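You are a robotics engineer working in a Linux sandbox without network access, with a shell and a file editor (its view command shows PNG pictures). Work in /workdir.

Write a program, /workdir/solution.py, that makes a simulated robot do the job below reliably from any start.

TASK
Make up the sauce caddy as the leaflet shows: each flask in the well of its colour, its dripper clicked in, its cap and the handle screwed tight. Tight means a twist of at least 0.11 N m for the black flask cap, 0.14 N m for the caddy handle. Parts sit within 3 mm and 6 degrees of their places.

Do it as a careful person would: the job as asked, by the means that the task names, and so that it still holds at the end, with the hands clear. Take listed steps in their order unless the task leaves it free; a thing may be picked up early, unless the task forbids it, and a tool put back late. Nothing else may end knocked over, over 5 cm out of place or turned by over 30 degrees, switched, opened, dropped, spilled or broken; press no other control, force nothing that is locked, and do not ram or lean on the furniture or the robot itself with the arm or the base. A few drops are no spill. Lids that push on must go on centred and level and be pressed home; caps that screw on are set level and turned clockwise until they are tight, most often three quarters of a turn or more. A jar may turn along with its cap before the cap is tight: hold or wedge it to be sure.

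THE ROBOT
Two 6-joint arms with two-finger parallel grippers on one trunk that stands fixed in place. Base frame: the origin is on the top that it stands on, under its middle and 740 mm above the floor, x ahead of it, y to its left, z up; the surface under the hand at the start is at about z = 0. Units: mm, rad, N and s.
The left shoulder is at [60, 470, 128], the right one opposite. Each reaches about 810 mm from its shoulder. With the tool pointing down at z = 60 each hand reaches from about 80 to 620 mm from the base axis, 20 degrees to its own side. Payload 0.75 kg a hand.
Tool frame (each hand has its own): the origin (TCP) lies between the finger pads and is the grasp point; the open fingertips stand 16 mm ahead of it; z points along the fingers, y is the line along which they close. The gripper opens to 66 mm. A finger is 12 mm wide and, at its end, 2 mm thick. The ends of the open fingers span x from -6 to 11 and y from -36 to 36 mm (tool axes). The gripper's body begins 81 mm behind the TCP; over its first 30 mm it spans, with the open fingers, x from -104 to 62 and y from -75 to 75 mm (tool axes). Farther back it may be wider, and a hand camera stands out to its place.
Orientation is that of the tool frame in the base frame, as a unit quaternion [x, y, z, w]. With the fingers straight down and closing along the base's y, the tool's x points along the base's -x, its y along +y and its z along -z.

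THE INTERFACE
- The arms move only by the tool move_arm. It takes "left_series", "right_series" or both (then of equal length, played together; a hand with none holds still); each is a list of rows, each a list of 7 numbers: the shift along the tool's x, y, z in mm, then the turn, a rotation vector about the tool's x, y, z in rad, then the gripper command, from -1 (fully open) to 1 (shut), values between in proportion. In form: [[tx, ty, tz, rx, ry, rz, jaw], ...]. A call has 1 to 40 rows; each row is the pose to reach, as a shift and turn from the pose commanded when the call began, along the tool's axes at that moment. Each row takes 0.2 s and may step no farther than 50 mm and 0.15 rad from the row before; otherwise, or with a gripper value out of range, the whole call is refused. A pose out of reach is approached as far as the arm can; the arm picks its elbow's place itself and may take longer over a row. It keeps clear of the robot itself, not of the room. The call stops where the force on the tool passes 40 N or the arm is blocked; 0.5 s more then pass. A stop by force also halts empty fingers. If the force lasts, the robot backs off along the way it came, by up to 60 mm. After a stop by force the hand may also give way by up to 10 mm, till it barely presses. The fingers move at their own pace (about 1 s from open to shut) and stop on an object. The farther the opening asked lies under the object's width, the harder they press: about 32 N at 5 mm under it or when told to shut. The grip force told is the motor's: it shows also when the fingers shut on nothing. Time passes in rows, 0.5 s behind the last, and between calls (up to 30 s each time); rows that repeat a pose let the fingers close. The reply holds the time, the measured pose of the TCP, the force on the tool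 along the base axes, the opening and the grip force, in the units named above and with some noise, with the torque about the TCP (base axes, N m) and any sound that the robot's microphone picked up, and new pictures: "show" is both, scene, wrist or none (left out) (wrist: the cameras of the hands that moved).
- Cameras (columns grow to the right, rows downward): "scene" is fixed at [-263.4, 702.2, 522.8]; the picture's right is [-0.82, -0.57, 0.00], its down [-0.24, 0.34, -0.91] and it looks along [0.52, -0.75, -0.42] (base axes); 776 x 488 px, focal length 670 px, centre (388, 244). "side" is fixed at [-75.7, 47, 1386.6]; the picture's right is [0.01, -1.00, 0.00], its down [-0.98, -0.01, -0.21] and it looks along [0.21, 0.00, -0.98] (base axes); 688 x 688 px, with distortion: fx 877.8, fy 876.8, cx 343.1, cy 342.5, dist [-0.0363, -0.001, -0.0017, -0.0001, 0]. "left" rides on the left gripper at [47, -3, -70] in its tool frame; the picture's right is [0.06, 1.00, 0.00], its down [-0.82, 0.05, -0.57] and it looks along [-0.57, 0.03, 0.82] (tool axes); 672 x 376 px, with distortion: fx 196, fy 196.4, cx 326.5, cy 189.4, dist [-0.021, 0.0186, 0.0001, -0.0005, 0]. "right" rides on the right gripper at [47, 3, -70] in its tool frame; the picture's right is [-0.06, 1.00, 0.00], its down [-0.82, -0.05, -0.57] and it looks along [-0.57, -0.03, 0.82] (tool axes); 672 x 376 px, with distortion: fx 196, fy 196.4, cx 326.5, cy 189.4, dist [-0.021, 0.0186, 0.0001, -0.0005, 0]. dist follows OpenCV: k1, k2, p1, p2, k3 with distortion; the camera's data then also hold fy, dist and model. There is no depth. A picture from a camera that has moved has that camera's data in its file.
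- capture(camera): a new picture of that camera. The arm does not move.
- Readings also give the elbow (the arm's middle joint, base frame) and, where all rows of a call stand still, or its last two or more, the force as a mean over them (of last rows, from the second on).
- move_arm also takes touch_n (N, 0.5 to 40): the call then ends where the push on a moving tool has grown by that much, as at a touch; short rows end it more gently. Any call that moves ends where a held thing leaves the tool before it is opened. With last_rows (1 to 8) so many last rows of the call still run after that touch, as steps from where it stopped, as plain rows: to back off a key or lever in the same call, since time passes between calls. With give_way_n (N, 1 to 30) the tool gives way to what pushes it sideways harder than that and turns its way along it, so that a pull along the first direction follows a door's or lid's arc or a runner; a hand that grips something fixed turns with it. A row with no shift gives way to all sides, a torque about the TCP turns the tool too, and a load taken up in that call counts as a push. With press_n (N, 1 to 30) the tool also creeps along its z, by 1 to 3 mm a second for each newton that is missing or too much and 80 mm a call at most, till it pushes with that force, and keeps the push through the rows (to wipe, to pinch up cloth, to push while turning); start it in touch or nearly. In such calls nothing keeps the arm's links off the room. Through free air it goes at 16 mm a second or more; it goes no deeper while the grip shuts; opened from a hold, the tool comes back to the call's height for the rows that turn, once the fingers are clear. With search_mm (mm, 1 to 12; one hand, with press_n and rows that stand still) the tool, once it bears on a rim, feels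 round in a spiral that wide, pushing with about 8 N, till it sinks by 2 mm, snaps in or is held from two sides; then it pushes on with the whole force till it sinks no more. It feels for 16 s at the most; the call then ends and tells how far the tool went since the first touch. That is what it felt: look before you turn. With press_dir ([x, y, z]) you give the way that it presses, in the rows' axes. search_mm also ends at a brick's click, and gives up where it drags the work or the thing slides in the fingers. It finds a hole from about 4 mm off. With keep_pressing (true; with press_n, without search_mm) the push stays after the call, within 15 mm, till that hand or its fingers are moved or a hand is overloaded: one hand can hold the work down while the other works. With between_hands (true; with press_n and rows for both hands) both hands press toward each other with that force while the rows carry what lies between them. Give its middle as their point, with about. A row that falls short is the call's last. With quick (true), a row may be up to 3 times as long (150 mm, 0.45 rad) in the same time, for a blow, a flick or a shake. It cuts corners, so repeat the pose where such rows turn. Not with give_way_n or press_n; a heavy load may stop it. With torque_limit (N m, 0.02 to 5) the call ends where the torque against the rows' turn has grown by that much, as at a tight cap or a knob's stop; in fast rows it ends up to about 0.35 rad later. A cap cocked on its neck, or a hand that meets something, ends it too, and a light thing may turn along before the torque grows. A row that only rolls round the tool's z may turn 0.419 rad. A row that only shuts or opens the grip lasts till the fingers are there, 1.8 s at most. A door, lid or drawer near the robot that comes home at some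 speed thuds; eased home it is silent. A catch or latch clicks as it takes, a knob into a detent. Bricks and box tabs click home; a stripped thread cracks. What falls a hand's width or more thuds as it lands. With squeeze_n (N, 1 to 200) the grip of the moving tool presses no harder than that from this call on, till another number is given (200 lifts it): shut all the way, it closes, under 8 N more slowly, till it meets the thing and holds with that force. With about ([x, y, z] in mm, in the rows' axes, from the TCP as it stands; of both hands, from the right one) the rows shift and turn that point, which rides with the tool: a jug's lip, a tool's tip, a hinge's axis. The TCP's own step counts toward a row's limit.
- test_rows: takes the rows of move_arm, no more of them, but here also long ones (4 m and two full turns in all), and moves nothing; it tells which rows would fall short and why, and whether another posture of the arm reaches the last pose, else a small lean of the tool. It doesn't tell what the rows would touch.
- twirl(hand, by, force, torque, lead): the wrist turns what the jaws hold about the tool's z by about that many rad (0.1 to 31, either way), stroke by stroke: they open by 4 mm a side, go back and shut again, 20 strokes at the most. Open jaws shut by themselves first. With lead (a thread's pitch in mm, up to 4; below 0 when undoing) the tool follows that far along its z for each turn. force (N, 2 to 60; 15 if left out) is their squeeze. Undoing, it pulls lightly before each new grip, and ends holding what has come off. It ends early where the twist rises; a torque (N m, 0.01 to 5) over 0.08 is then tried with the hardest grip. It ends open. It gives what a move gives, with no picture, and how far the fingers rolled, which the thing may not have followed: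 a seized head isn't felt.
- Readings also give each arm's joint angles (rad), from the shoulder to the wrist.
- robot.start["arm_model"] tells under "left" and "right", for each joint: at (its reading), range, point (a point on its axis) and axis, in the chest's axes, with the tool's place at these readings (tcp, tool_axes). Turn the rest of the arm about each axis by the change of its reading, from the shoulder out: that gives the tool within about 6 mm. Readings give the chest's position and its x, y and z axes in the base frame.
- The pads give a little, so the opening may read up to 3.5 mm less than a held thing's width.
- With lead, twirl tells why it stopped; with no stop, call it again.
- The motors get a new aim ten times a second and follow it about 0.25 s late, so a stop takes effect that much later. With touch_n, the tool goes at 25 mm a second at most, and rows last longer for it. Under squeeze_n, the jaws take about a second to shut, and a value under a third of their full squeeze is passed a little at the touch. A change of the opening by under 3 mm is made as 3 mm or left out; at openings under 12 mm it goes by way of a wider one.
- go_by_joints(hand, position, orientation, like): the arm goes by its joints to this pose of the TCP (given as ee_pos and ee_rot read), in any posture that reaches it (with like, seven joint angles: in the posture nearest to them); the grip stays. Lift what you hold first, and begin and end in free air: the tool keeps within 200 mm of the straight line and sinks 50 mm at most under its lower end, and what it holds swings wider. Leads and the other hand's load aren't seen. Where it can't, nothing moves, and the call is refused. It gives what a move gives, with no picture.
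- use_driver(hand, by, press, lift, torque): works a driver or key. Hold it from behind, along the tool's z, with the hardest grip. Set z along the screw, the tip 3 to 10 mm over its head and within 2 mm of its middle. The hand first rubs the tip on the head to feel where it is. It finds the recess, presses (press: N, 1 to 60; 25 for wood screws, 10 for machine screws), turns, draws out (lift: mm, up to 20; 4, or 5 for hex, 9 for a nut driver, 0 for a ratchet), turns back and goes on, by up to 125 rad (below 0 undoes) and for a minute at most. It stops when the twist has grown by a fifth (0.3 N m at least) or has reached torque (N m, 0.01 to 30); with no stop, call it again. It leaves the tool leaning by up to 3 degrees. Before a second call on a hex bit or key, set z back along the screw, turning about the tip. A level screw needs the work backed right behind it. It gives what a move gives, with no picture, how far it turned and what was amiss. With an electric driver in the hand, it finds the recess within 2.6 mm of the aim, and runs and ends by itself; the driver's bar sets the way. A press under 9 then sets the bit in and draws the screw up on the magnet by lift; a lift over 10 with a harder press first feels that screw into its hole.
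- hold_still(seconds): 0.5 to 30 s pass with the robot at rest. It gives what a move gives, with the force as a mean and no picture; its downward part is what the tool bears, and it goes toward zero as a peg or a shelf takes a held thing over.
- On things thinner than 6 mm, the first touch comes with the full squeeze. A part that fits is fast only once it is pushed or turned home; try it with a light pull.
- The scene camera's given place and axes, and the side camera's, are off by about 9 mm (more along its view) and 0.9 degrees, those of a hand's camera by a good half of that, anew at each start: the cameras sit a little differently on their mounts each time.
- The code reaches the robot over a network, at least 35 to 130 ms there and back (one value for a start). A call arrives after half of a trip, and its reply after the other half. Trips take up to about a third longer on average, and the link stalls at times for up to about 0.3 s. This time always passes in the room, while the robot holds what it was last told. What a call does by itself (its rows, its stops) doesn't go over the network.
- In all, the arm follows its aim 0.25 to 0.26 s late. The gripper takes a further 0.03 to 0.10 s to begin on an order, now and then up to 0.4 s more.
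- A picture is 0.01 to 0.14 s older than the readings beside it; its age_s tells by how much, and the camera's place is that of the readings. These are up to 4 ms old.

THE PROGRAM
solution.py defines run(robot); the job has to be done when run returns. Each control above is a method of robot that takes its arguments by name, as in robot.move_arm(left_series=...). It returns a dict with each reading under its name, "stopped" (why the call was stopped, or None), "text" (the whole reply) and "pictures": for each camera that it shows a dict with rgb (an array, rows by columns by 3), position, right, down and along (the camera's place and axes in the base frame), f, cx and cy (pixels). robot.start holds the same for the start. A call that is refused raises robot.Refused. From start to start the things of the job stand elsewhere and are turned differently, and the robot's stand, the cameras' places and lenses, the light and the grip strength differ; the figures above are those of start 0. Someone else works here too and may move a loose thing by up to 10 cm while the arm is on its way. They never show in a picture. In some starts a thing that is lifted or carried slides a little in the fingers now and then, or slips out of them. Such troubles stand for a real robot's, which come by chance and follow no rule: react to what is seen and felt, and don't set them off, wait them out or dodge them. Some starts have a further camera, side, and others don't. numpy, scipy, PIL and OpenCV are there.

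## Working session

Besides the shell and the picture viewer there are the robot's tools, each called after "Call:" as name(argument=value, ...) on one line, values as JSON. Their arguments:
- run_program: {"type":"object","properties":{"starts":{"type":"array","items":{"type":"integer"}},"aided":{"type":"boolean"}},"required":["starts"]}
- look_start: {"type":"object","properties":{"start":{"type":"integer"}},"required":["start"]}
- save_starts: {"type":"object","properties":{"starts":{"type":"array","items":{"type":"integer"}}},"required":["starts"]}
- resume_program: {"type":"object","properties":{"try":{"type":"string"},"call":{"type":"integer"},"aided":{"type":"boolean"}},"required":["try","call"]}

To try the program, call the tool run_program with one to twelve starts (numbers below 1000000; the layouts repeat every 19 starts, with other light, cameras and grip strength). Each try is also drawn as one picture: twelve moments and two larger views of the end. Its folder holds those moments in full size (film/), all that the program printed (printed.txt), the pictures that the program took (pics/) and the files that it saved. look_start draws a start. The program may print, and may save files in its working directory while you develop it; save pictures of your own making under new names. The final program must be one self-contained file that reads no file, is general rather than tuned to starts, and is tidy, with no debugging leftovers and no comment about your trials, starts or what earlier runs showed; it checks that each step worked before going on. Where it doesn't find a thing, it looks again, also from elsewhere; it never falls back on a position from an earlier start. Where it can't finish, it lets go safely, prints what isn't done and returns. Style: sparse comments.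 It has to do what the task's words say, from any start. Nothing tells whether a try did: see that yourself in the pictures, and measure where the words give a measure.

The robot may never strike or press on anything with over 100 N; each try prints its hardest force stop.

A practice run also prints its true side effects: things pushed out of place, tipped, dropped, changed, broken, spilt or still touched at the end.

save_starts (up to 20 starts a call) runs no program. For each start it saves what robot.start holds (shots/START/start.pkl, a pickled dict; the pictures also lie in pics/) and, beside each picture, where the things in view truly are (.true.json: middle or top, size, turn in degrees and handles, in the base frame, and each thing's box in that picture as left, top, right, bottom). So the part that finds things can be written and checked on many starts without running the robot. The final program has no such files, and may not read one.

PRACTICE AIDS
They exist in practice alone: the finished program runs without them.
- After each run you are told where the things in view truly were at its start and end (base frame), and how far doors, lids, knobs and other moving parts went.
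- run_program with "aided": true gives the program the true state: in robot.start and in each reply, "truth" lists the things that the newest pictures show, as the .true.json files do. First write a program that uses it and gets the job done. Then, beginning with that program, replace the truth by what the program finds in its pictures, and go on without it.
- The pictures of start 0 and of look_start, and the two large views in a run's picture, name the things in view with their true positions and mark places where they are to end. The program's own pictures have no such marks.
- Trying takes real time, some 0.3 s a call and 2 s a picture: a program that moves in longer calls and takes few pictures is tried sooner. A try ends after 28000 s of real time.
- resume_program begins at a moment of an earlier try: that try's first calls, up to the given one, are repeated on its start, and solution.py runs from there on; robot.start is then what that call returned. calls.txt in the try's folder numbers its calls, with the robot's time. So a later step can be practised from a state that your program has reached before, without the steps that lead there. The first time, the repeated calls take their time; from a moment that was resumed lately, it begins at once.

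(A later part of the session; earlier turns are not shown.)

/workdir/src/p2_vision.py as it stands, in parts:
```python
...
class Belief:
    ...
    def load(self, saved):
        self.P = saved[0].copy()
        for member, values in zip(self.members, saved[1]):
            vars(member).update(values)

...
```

```bash
cd /workdir; head -n 62 runs/021_start0/printed.txt | cut -c1-200
```

```text
start q5 -2.157 cap [([313.0, 93.0, 142.0], 66.0, 0)] flask [([313.0, 93.0, 70.0], 95.0, 0)] caddy [([280.0, 52.0, 20.0], -85.0, 0)]
turn -2.16->-2.00 q5 -1.998 Tz 0.08 F [4.1, -7.7, 1.7] w 48.5 0.0 off [-0.3 -1.2 -1.2] 
turn -2.00->-1.00 q5 -1.004 Tz 0.08 F [-1.0, -0.9, 0.4] w 27.0 9.1 off [ 0.3  1.5 -0.2] 
turn -1.00->0.00 q5 -0.006 Tz 0.09 F [-0.9, 0.8, 0.1] w 27.0 9.8 off [0.3 1.5 0.2] 
turn 0.00->1.00 q5 0.995 Tz 0.1 F [-2.9, 3.7, 0.1] w 26.6 8.9 off [ 1.3  2.9 -0.3] 
turn 1.00->2.00 q5 1.991 Tz 0.11 F [-2.7, 4.0, -0.8] w 26.3 9.0 off [2.3 1.8 0.2] 
stroke 0 q5 1.991 cap [([313.0, 94.0, 140.0], -154.0, 1)] flask [([314.0, 93.0, 70.0], 93.0, 1)] caddy [([280.0, 52.0, 20.0], -85.0, 0)]
turn 2.00->-2.00 q5 -2.001 Tz -0.07 F [2.6, -2.9, 1.4] w 40.3 0.1 off [ 2.   2.2 -0.4] 
turn -2.00->-1.00 q5 -1.001 Tz 0.11 F [2.2, -2.8, 8.8] w 26.3 9.8 off [-1.5  0.3  2.4] 
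turn -1.00->0.00 q5 -0.008 Tz 0.14 F [1.7, -2.3, 9.0] w 26.6 9.8 off [-0.5  0.8  1.9] 
turn 0.00->1.00 q5 0.998 Tz 0.1 F [3.2, -2.6, 8.1] w 26.3 9.6 off [1.3 1.4 1.6] 
turn 1.00->2.00 q5 1.998 Tz 0.08 F [0.3, 1.2, 4.0] w 26.3 10.2 off [1.6 0.8 1.7] 
stroke 1 q5 1.998 cap [([313.0, 93.0, 138.0], -15.0, 0)] flask [([314.0, 92.0, 70.0], 93.0, 0)] caddy [([280.0, 52.0, 20.0], -85.0, 0)]
turn 2.00->-2.00 q5 -2.003 Tz -0.07 F [-2.0, 2.9, 0.1] w 40.3 0.0 off [-1.7  1.2 -3.6] 
turn -2.00->-1.00 q5 -1.005 Tz 0.09 F [0.7, -2.3, 3.2] w 26.3 9.4 off [0.  0.3 0.9] 
turn -1.00->0.00 q5 0.004 Tz 0.04 F [1.5, -3.5, 8.2] w 26.3 9.6 off [0.8 0.6 1. ] 
turn 0.00->1.00 q5 1.001 Tz 0.07 F [-0.3, 0.8, 3.6] w 26.3 9.8 off [1.6 1.4 0.5] 
turn 1.00->2.00 q5 2.003 Tz 0.1 F [0.8, -1.8, 3.8] w 26.3 9.5 off [2.4 0.6 0.3] 
stroke 2 q5 2.003 cap [([314.0, 92.0, 136.0], 118.0, 0)] flask [([314.0, 92.0, 70.0], 92.0, 0)] caddy [([280.0, 52.0, 20.0], -85.0, 0)]
turn 2.00->-2.00 q5 -1.994 Tz -0.12 F [-1.4, 4.0, -0.6] w 40.3 0.0 off [ 1.4  1.3 -1.5] 
turn -2.00->-1.00 q5 -1.005 Tz 0.27 F [0.2, -2.5, 2.6] w 26.3 10.2 off [1.2 0.1 0.7] 
turn -1.00->0.00 q5 0.002 Tz 0.13 F [-0.7, 1.5, 4.8] w 23.3 10.7 off [ 1.2  3.5 -0.3] 
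turn 0.00->1.00 q5 1.002 Tz 0.03 F [2.9, 3.6, 3.5] w 9.2 12.3 off [15.4 11.8 -0.2] 
turn 1.00->2.00 q5 1.401 Tz 0.0 F [2.6, -2.2, 0.3] w 0.0 25.0 off [14.6  9.5  0.5] stopped in row 4 (left hand): the held thing left the tool; the commanded pose is now the measured one
stroke 3 q5 1.401 cap [([310.0, 84.0, 137.0], 65.0, 5)] flask [([314.0, 87.0, 72.0], 94.0, 5)] caddy [([282.0, 51.0, 20.0], -86.0, 0)]
turn 1.40->-1.00 q5 -1.003 Tz -0.12 F [1.1, -1.9, -1.6] w 40.0 0.0 off [-3.7 -1.8  2.2] 
SQUEEZE 6
turn -1.00->-0.94 q5 -0.944 Tz 0.11 F [-1.6, 0.9, -3.3] w 26.6 4.0 off [2.  0.3 0.7] 
turn -0.94->-0.88 q5 -0.882 Tz 0.13 F [-2.6, 4.7, -5.0] w 26.6 4.1 off [2.  0.2 0.7] 
turn -0.88->-0.82 q5 -0.828 Tz 0.16 F [-2.0, 1.7, -4.1] w 26.6 4.8 off [ 1.9 -0.   0.8] 
turn -0.82->-0.76 q5 -0.773 Tz 0.15 F [0.3, -0.8, -2.4] w 27.0 5.3 off [ 1.8 -0.1  0.9] 
 q5 -0.773 cap [([320.0, 91.0, 137.0], 63.0, 2)] flask [([318.0, 91.0, 71.0], 92.0, 2)] caddy [([282.0, 51.0, 20.0], -86.0, 0)]
turn -0.76->-1.00 q5 -0.996 Tz -0.08 F [-0.2, 0.3, -1.6] w 40.0 0.0 off [ 2.4 -0.4  1.3] 
SQUEEZE 9
turn -1.00->-0.94 q5 -0.948 Tz 0.15 F [-2.5, 1.8, 1.1] w 26.3 7.9 off [-0.2 -1.1  0.5] 
turn -0.94->-0.88 q5 -0.882 Tz 0.12 F [3.1, -4.2, 7.8] w 26.6 8.0 off [-0.2 -1.3 -0.2] 
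turn -0.88->-0.82 q5 -0.826 Tz 0.17 F [1.2, -3.0, 4.7] w 26.6 8.7 off [ 0.1 -1.3 -0.3] 
turn -0.82->-0.76 q5 -0.769 Tz 0.22 F [-3.4, 3.6, 0.1] w 26.6 8.8 off [-0.6 -1.  -0.3] 
 q5 -0.769 cap [([316.0, 90.0, 135.0], 62.0, 0)] flask [([316.0, 90.0, 70.0], 91.0, 0)] caddy [([282.0, 51.0, 20.0], -86.0, 0)]
turn -0.76->-1.00 q5 -1.000 Tz -0.08 F [0.9, -1.3, 1.6] w 39.6 0.1 off [-0.5 -0.5 -1.8] 
SQUEEZE 12
turn -1.00->-0.94 q5 -0.936 Tz 0.18 F [-4.9, 5.3, -5.8] w 26.3 9.4 off [ 0.  -0.4 -1.2] 
turn -0.94->-0.88 q5 -0.875 Tz 0.23 F [-2.5, 2.5, -4.2] w 26.3 9.8 off [-0.1 -0.6 -0.9] 
turn -0.88->-0.82 q5 -0.821 Tz 0.24 F [-2.7, 3.0, -2.7] w 26.6 10.4 off [ 0.  -0.6 -0.9] 
turn -0.82->-0.76 q5 -0.762 Tz 0.24 F [-3.6, 3.0, -3.3] w 26.6 10.8 off [-0.8 -0.9 -0.8] 
 q5 -0.762 cap [([317.0, 90.0, 136.0], 62.0, 0)] flask [([316.0, 90.0, 70.0], 91.0, 0)] caddy [([282.0, 51.0, 20.0], -86.0, 0)]
turn -0.75->-1.00 q5 -0.993 Tz -0.03 F [-2.0, 3.2, -1.9] w 39.6 0.2 off [ 0.4 -1.   0.4] 
SQUEEZE 16
turn -1.00->-0.94 q5 -0.942 Tz 0.25 F [3.3, -5.0, 0.3] w 26.3 13.5 off [-0.2 -1.1 -0.5] 
turn -0.94->-0.88 q5 -0.885 Tz 0.27 F [2.8, -3.7, -0.5] w 26.3 14.0 off [-0.3 -1.2 -0.5] 
turn -0.88->-0.82 q5 -0.823 Tz 0.28 F [1.9, -3.3, 0.1] w 26.3 14.0 off [-1.  -1.2 -0.6] 
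turn -0.82->-0.76 q5 -0.767 Tz 0.28 F [-0.3, 0.2, -1.0] w 26.3 14.9 off [-1.8 -1.  -0.7] 
 q5 -0.767 cap [([316.0, 90.0, 135.0], 61.0, 0)] flask [([316.0, 90.0, 70.0], 91.0, 0)] caddy [([282.0, 51.0, 20.0], -86.0, 0)]
turn -0.75->-1.00 q5 -0.996 Tz -0.06 F [3.3, -5.2, 1.3] w 40.3 0.1 off [-0.6 -1.1 -0.7] 
SQUEEZE 22
turn -1.00->-0.94 q5 -0.949 Tz 0.23 F [4.4, -8.1, 5.8] w 26.3 18.9 off [ 0.6 -1.1  1.4] 
turn -0.94->-0.88 q5 -0.891 Tz 0.28 F [2.9, -5.0, 4.6] w 26.3 19.1 off [ 0.6 -1.   1.1] 
turn -0.88->-0.82 q5 -0.831 Tz 0.41 F [2.4, -5.9, 5.2] w 26.3 19.8 off [ 0.3 -0.9  1. ] 
turn -0.82->-0.76 q5 -0.768 Tz 0.35 F [2.0, -6.8, 4.7] w 26.3 19.5 off [-0.4 -0.9  0.9] 
 q5 -0.768 cap [([316.0, 91.0, 135.0], 61.0, 0)] flask [([316.0, 90.0, 70.0], 91.0, 0)] caddy [([282.0, 51.0, 20.0], -86.0, 0)]
turn -0.76->-1.00 q5 -0.996 Tz -0.05 F [-0.5, 1.1, 1.2] w 40.3 0.0 off [-0.2  2.3 -0.5] 
SQUEEZE 30
```

```bash
cd /workdir && python - <<'E'
import pickle,cv2,numpy as np
L=pickle.load(open('runs/020_start0/log.pkl','rb'))
ims=[]
for i in (252,254,258,306,311,314):
    o=L[i][2];p=list(o['pictures'].values())[0]['rgb']
    c=p[90:376,200:460,::-1]
    c=(255*(c/255.)**.55).astype(np.uint8)
    c=cv2.resize(c,None,fx=2,fy=2,interpolation=cv2.INTER_CUBIC).copy()
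    cv2.putText(c,str(i),(4,16),0,.6,(0,0,255),2)
    ims.append(c)
cv2.imwrite('/tmp/a.png',np.vstack([np.hstack(ims[k:k+3]) for k in (0,3)]))
E
```

```text
(no output)
```

View /tmp/a.png

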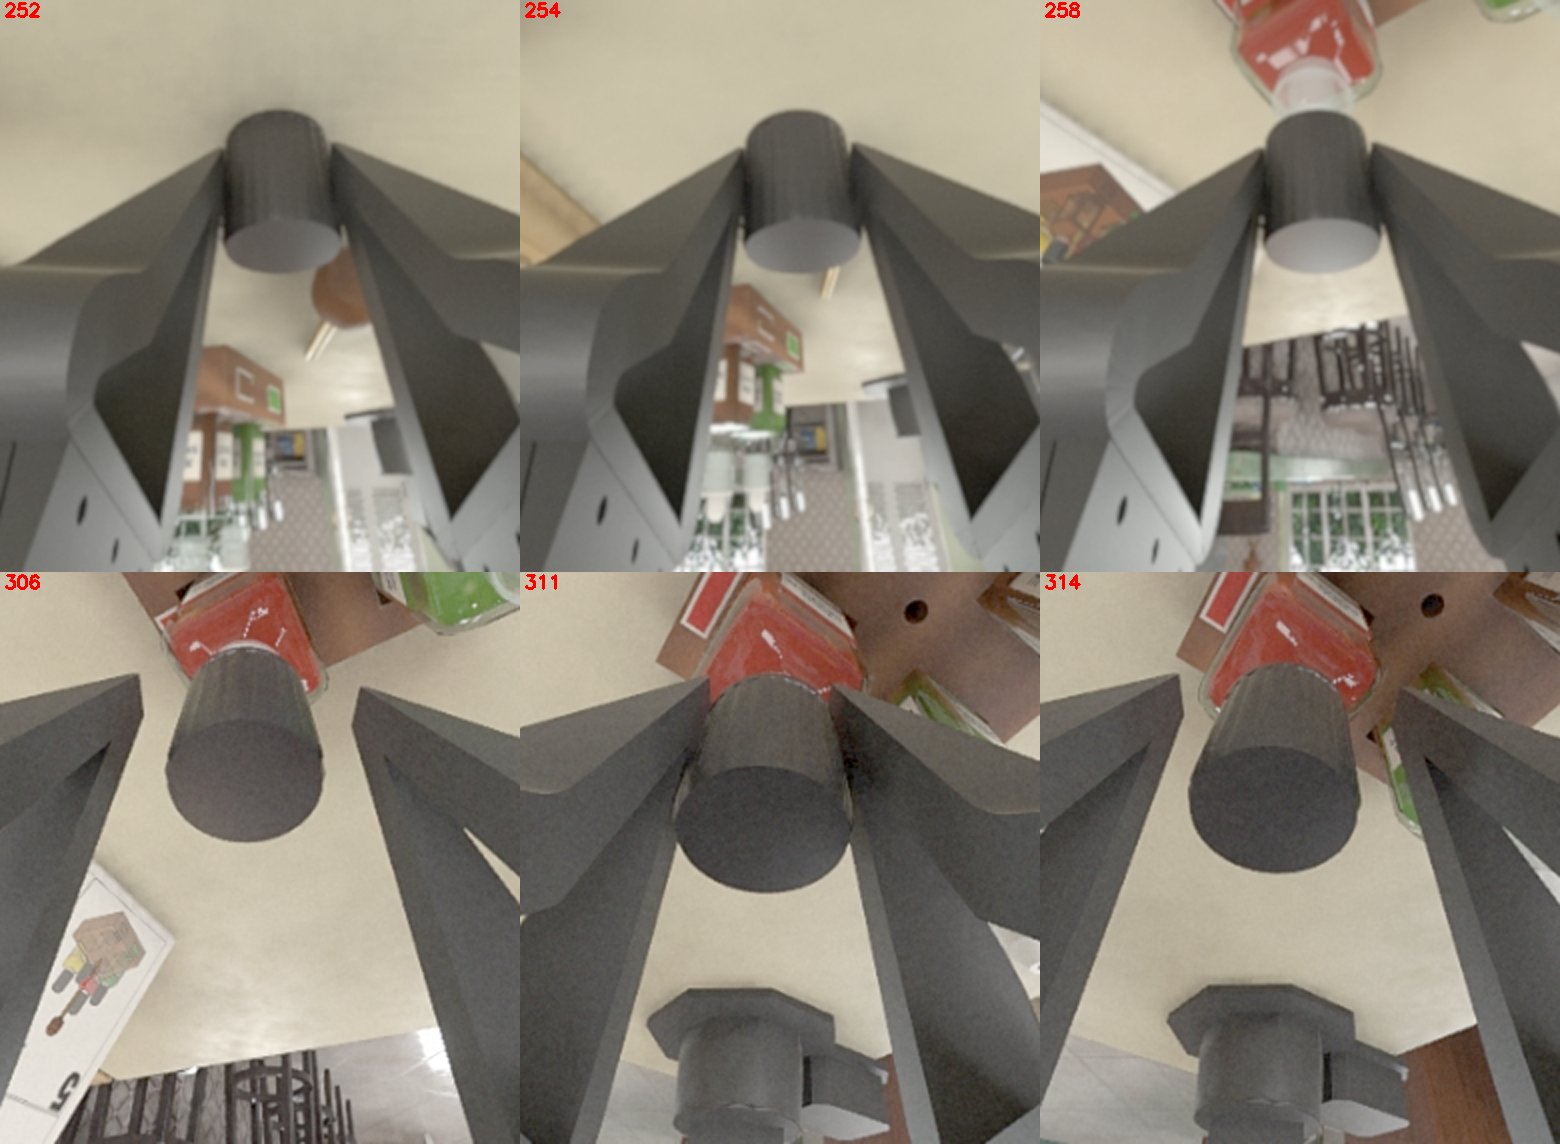

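```bash
cd /workdir && cat exp/e6.py | cut -c1-330; cat t_plan.py | cut -c1-250
```

```text
def tr(r,name):
    return [(t['centre'],t.get('tilt'),t['yaw']) for t in r.last_truth if name in t['name']]
def force(c,s,t,slack=None):
    m=c.match(s,t,slack);t.local=t.local@nudge(m.step);print('  forced',m.share,m.count,m.step*[1,1,1,57,57,57])
def pick(arm,tools):
    q=arm.solve(tools);cost=np.where(arm.reaches(tools),.4*abs(q[:,5])+abs(q[:,3])+8*np.maximum(0,.6-q[:,4]),1e3);i=cost.argmin();print('pick',cost[i],q[i]);return i
def run(robot):
    r=Logged(robot);c=Hands(r);turns=pose(R=spin(2,np.arange(24)*np.pi/12))
    try:
        aided_survey(c);H=c.handle;arm=c.arms[1];h=arm.name
        H.loosen(level(12,.25))
        c.travel(arm,pose((170,-100,200),downward(1.5)));s=dlook(c,arm,c.caddy);force(c,s,H);c.measure(s,H)
        def where():
            p=apply(H.place(),(0,0,70));a=H.place()[:3,2];return pose((*p[:2],20),downward(np.arctan2(-a[1],-a[0])))@pose((-3,0,0))
        arm.grip(36);c.travel(arm,above(where(),60));s=dlook(c,arm,c.caddy,H,slack=level(1,.01));overlay(c,s,'a1')
        G=where();arm.slide(G,12);arm.settle(G);s=dlook(c,arm,H);overlay(c,s,'a2')
        arm.grip(0);show(arm.reply,h,'grip');H.put(inv(arm.place())@H.place(),[1,1.5,1,.02,.02,.03],arm)
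        arm.slide(above(arm.place(),60));s=dlook(c,arm,H);overlay(c,s,'a3');print(tr(r,'handle'),apply(H.place(),H.model.middle))
        giver,taker=arm,c.arms[0]
        F=pose((280,0,310),spin(0,-taker.side*np.pi/4))@pose((0,0,-159.5));tools=F@turns@inv(H.local)
        c.travel(giver,tools[pick(giver,tools)]);s=dlook(c,giver,H,c.caddy,slack=level(.5,.005));c.active=None
        grip=pose((0,0,160.5),spin(0,np.pi));tools=H.place()@turns@grip;grip=turns[pick(taker,tools)]@grip
        taker.grip(56);c.travel(taker,H.place()@grip@pose((0,0,-60)));s=dlook(c,taker,c.caddy,H);overlay(c,s,'a4')
        taker.slide(H.place()@grip,12);s=dlook(c,taker,H);taker.settle(H.place()@grip,tolerance=.8);s=dlook(c,taker,H);overlay(c,s,'a5');print(off(taker,H.place()@grip))
        arm=taker;h=arm.name;arm.grip(0);show(arm.reply,h,'grip');giver.grip(36);arm.read(giver.reply)
        H.put(inv(arm.place())@H.place(),[1,1,1,.01,.01,.001],arm);giver.slide(giver.place()@pose((0,0,-60)));arm.read(giver.reply)
        s=dlook(c,giver,H);overlay(c,s,'a6');s=dlook(c,arm,H);print(H.local,tr(r,'handle'),apply(H.place(),H.model.middle))
        c.park(giver)
        seat=lambda:c.caddy.place()@pose((0,0,40));tools=seat()@turns@inv(H.local);turn=turns[pick(arm,tools)]
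        goal=lambda z,d=(0,0):pose((*d,z))@seat()@turn@inv(H.local)
        rel=lambda:(lambda T:np.r_[T[:3,3],rotvec(T[:3,:3])*57])(inv(seat()@turn)@H.place())
        c.travel(arm,goal(25));s=dlook(c,arm,c.caddy,H);overlay(c,s,'a7');print(tr(r,'handle'),tr(r,'sauce caddy'),apply(H.place(),H.model.middle));dump(c,'upright')
        for j in range(8):
            arm.slide(goal(7),10);s=dlook(c,arm,c.caddy,H,slack=level(.3,.002))
            if j==0: overlay(c,s,'a8')
            arm.settle(goal(3),H.local[:3,3],.6,5);a=rel();arm.slide(goal(-7),4,touching=True);print('DIRECT',a,rel());show(arm.reply,h,'in');s=arm.shoot();print(tr(r,'handle'))
            if rel()[2]<-2.5 and j>3: break
        overlay(c,s,'a9');dump(c,'inhole')
    except Exception: traceback.print_exc(file=sys.stdout)
    finally: r.save()
exec(open('solution.py').read())
import json,glob
class R: Refused=Exception
def truth(n):
    T={}
    for f in glob.glob('shots/%d/pics/*.true.json'%n)+glob.glob('shots/%d/pics/*.true.json'%(n+19)):
        for t in (lambda j:j if isinstance(j,list) else j['things'])(json.load(open(f))):
            T.setdefault((t['name'],)+tuple(np.round(np.array(t['centre'][:2])/25)),t) if f.startswith('shots/%d/'%n) else 0
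    return list(T.values())
if __name__=='__main__':
  for n in range(19):
    r=R();r.start=pickle.load(open('shots/%d/start.pkl'%n,'rb'));c=Hands(r);from_truth(c,truth(n))
    for a in c.arms: a.q=a.solve(pose((270,440*a.side,310),downward(0)))
    out=[]
    f=lambda p:'--' if p[1] is None else '%s%d'%(p[1].name[0],180-np.degrees(lean(p[2]))+.5)
    for col,fl in c.flasks.items():
        seat=pose((*WELLS[col],8))
        if fl.local is None: out.append('??');fl.put(seat,level(0,0),c.caddy);continue
        out.append(f(c.plan(fl,c.caddy.place()@seat)));fl.put(seat,level(0,0),c.caddy)
    for parts,z in ((c.drippers,124),(c.caps,110)):
        out.append('|')
        for fl in c.flasks.values():
            out.append('/'.join(f(c.plan(d,fl.place()@pose((0,0,z)))) for d in parts if d.local is not None))
    sc=[min(norm(fl.place()[:2,3]-a.stand[:2,3]) for a in c.arms) for fl in c.flasks.values()]
    hd=[norm(c.caddy.place()[:2,3]-a.stand[:2,3]) for a in c.arms]
    hh=[norm(apply(c.handle.place(),(0,0,80))[:2]-a.stand[:2,3]) for a in c.arms] if c.handle.local is not None else [0,0]
    print(n,' '.join(out),'\n    caps',np.round(max(sc)),'knob',np.round(hd),'handle',np.round(hh),np.round(c.caddy.place()[:2,3]))
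```

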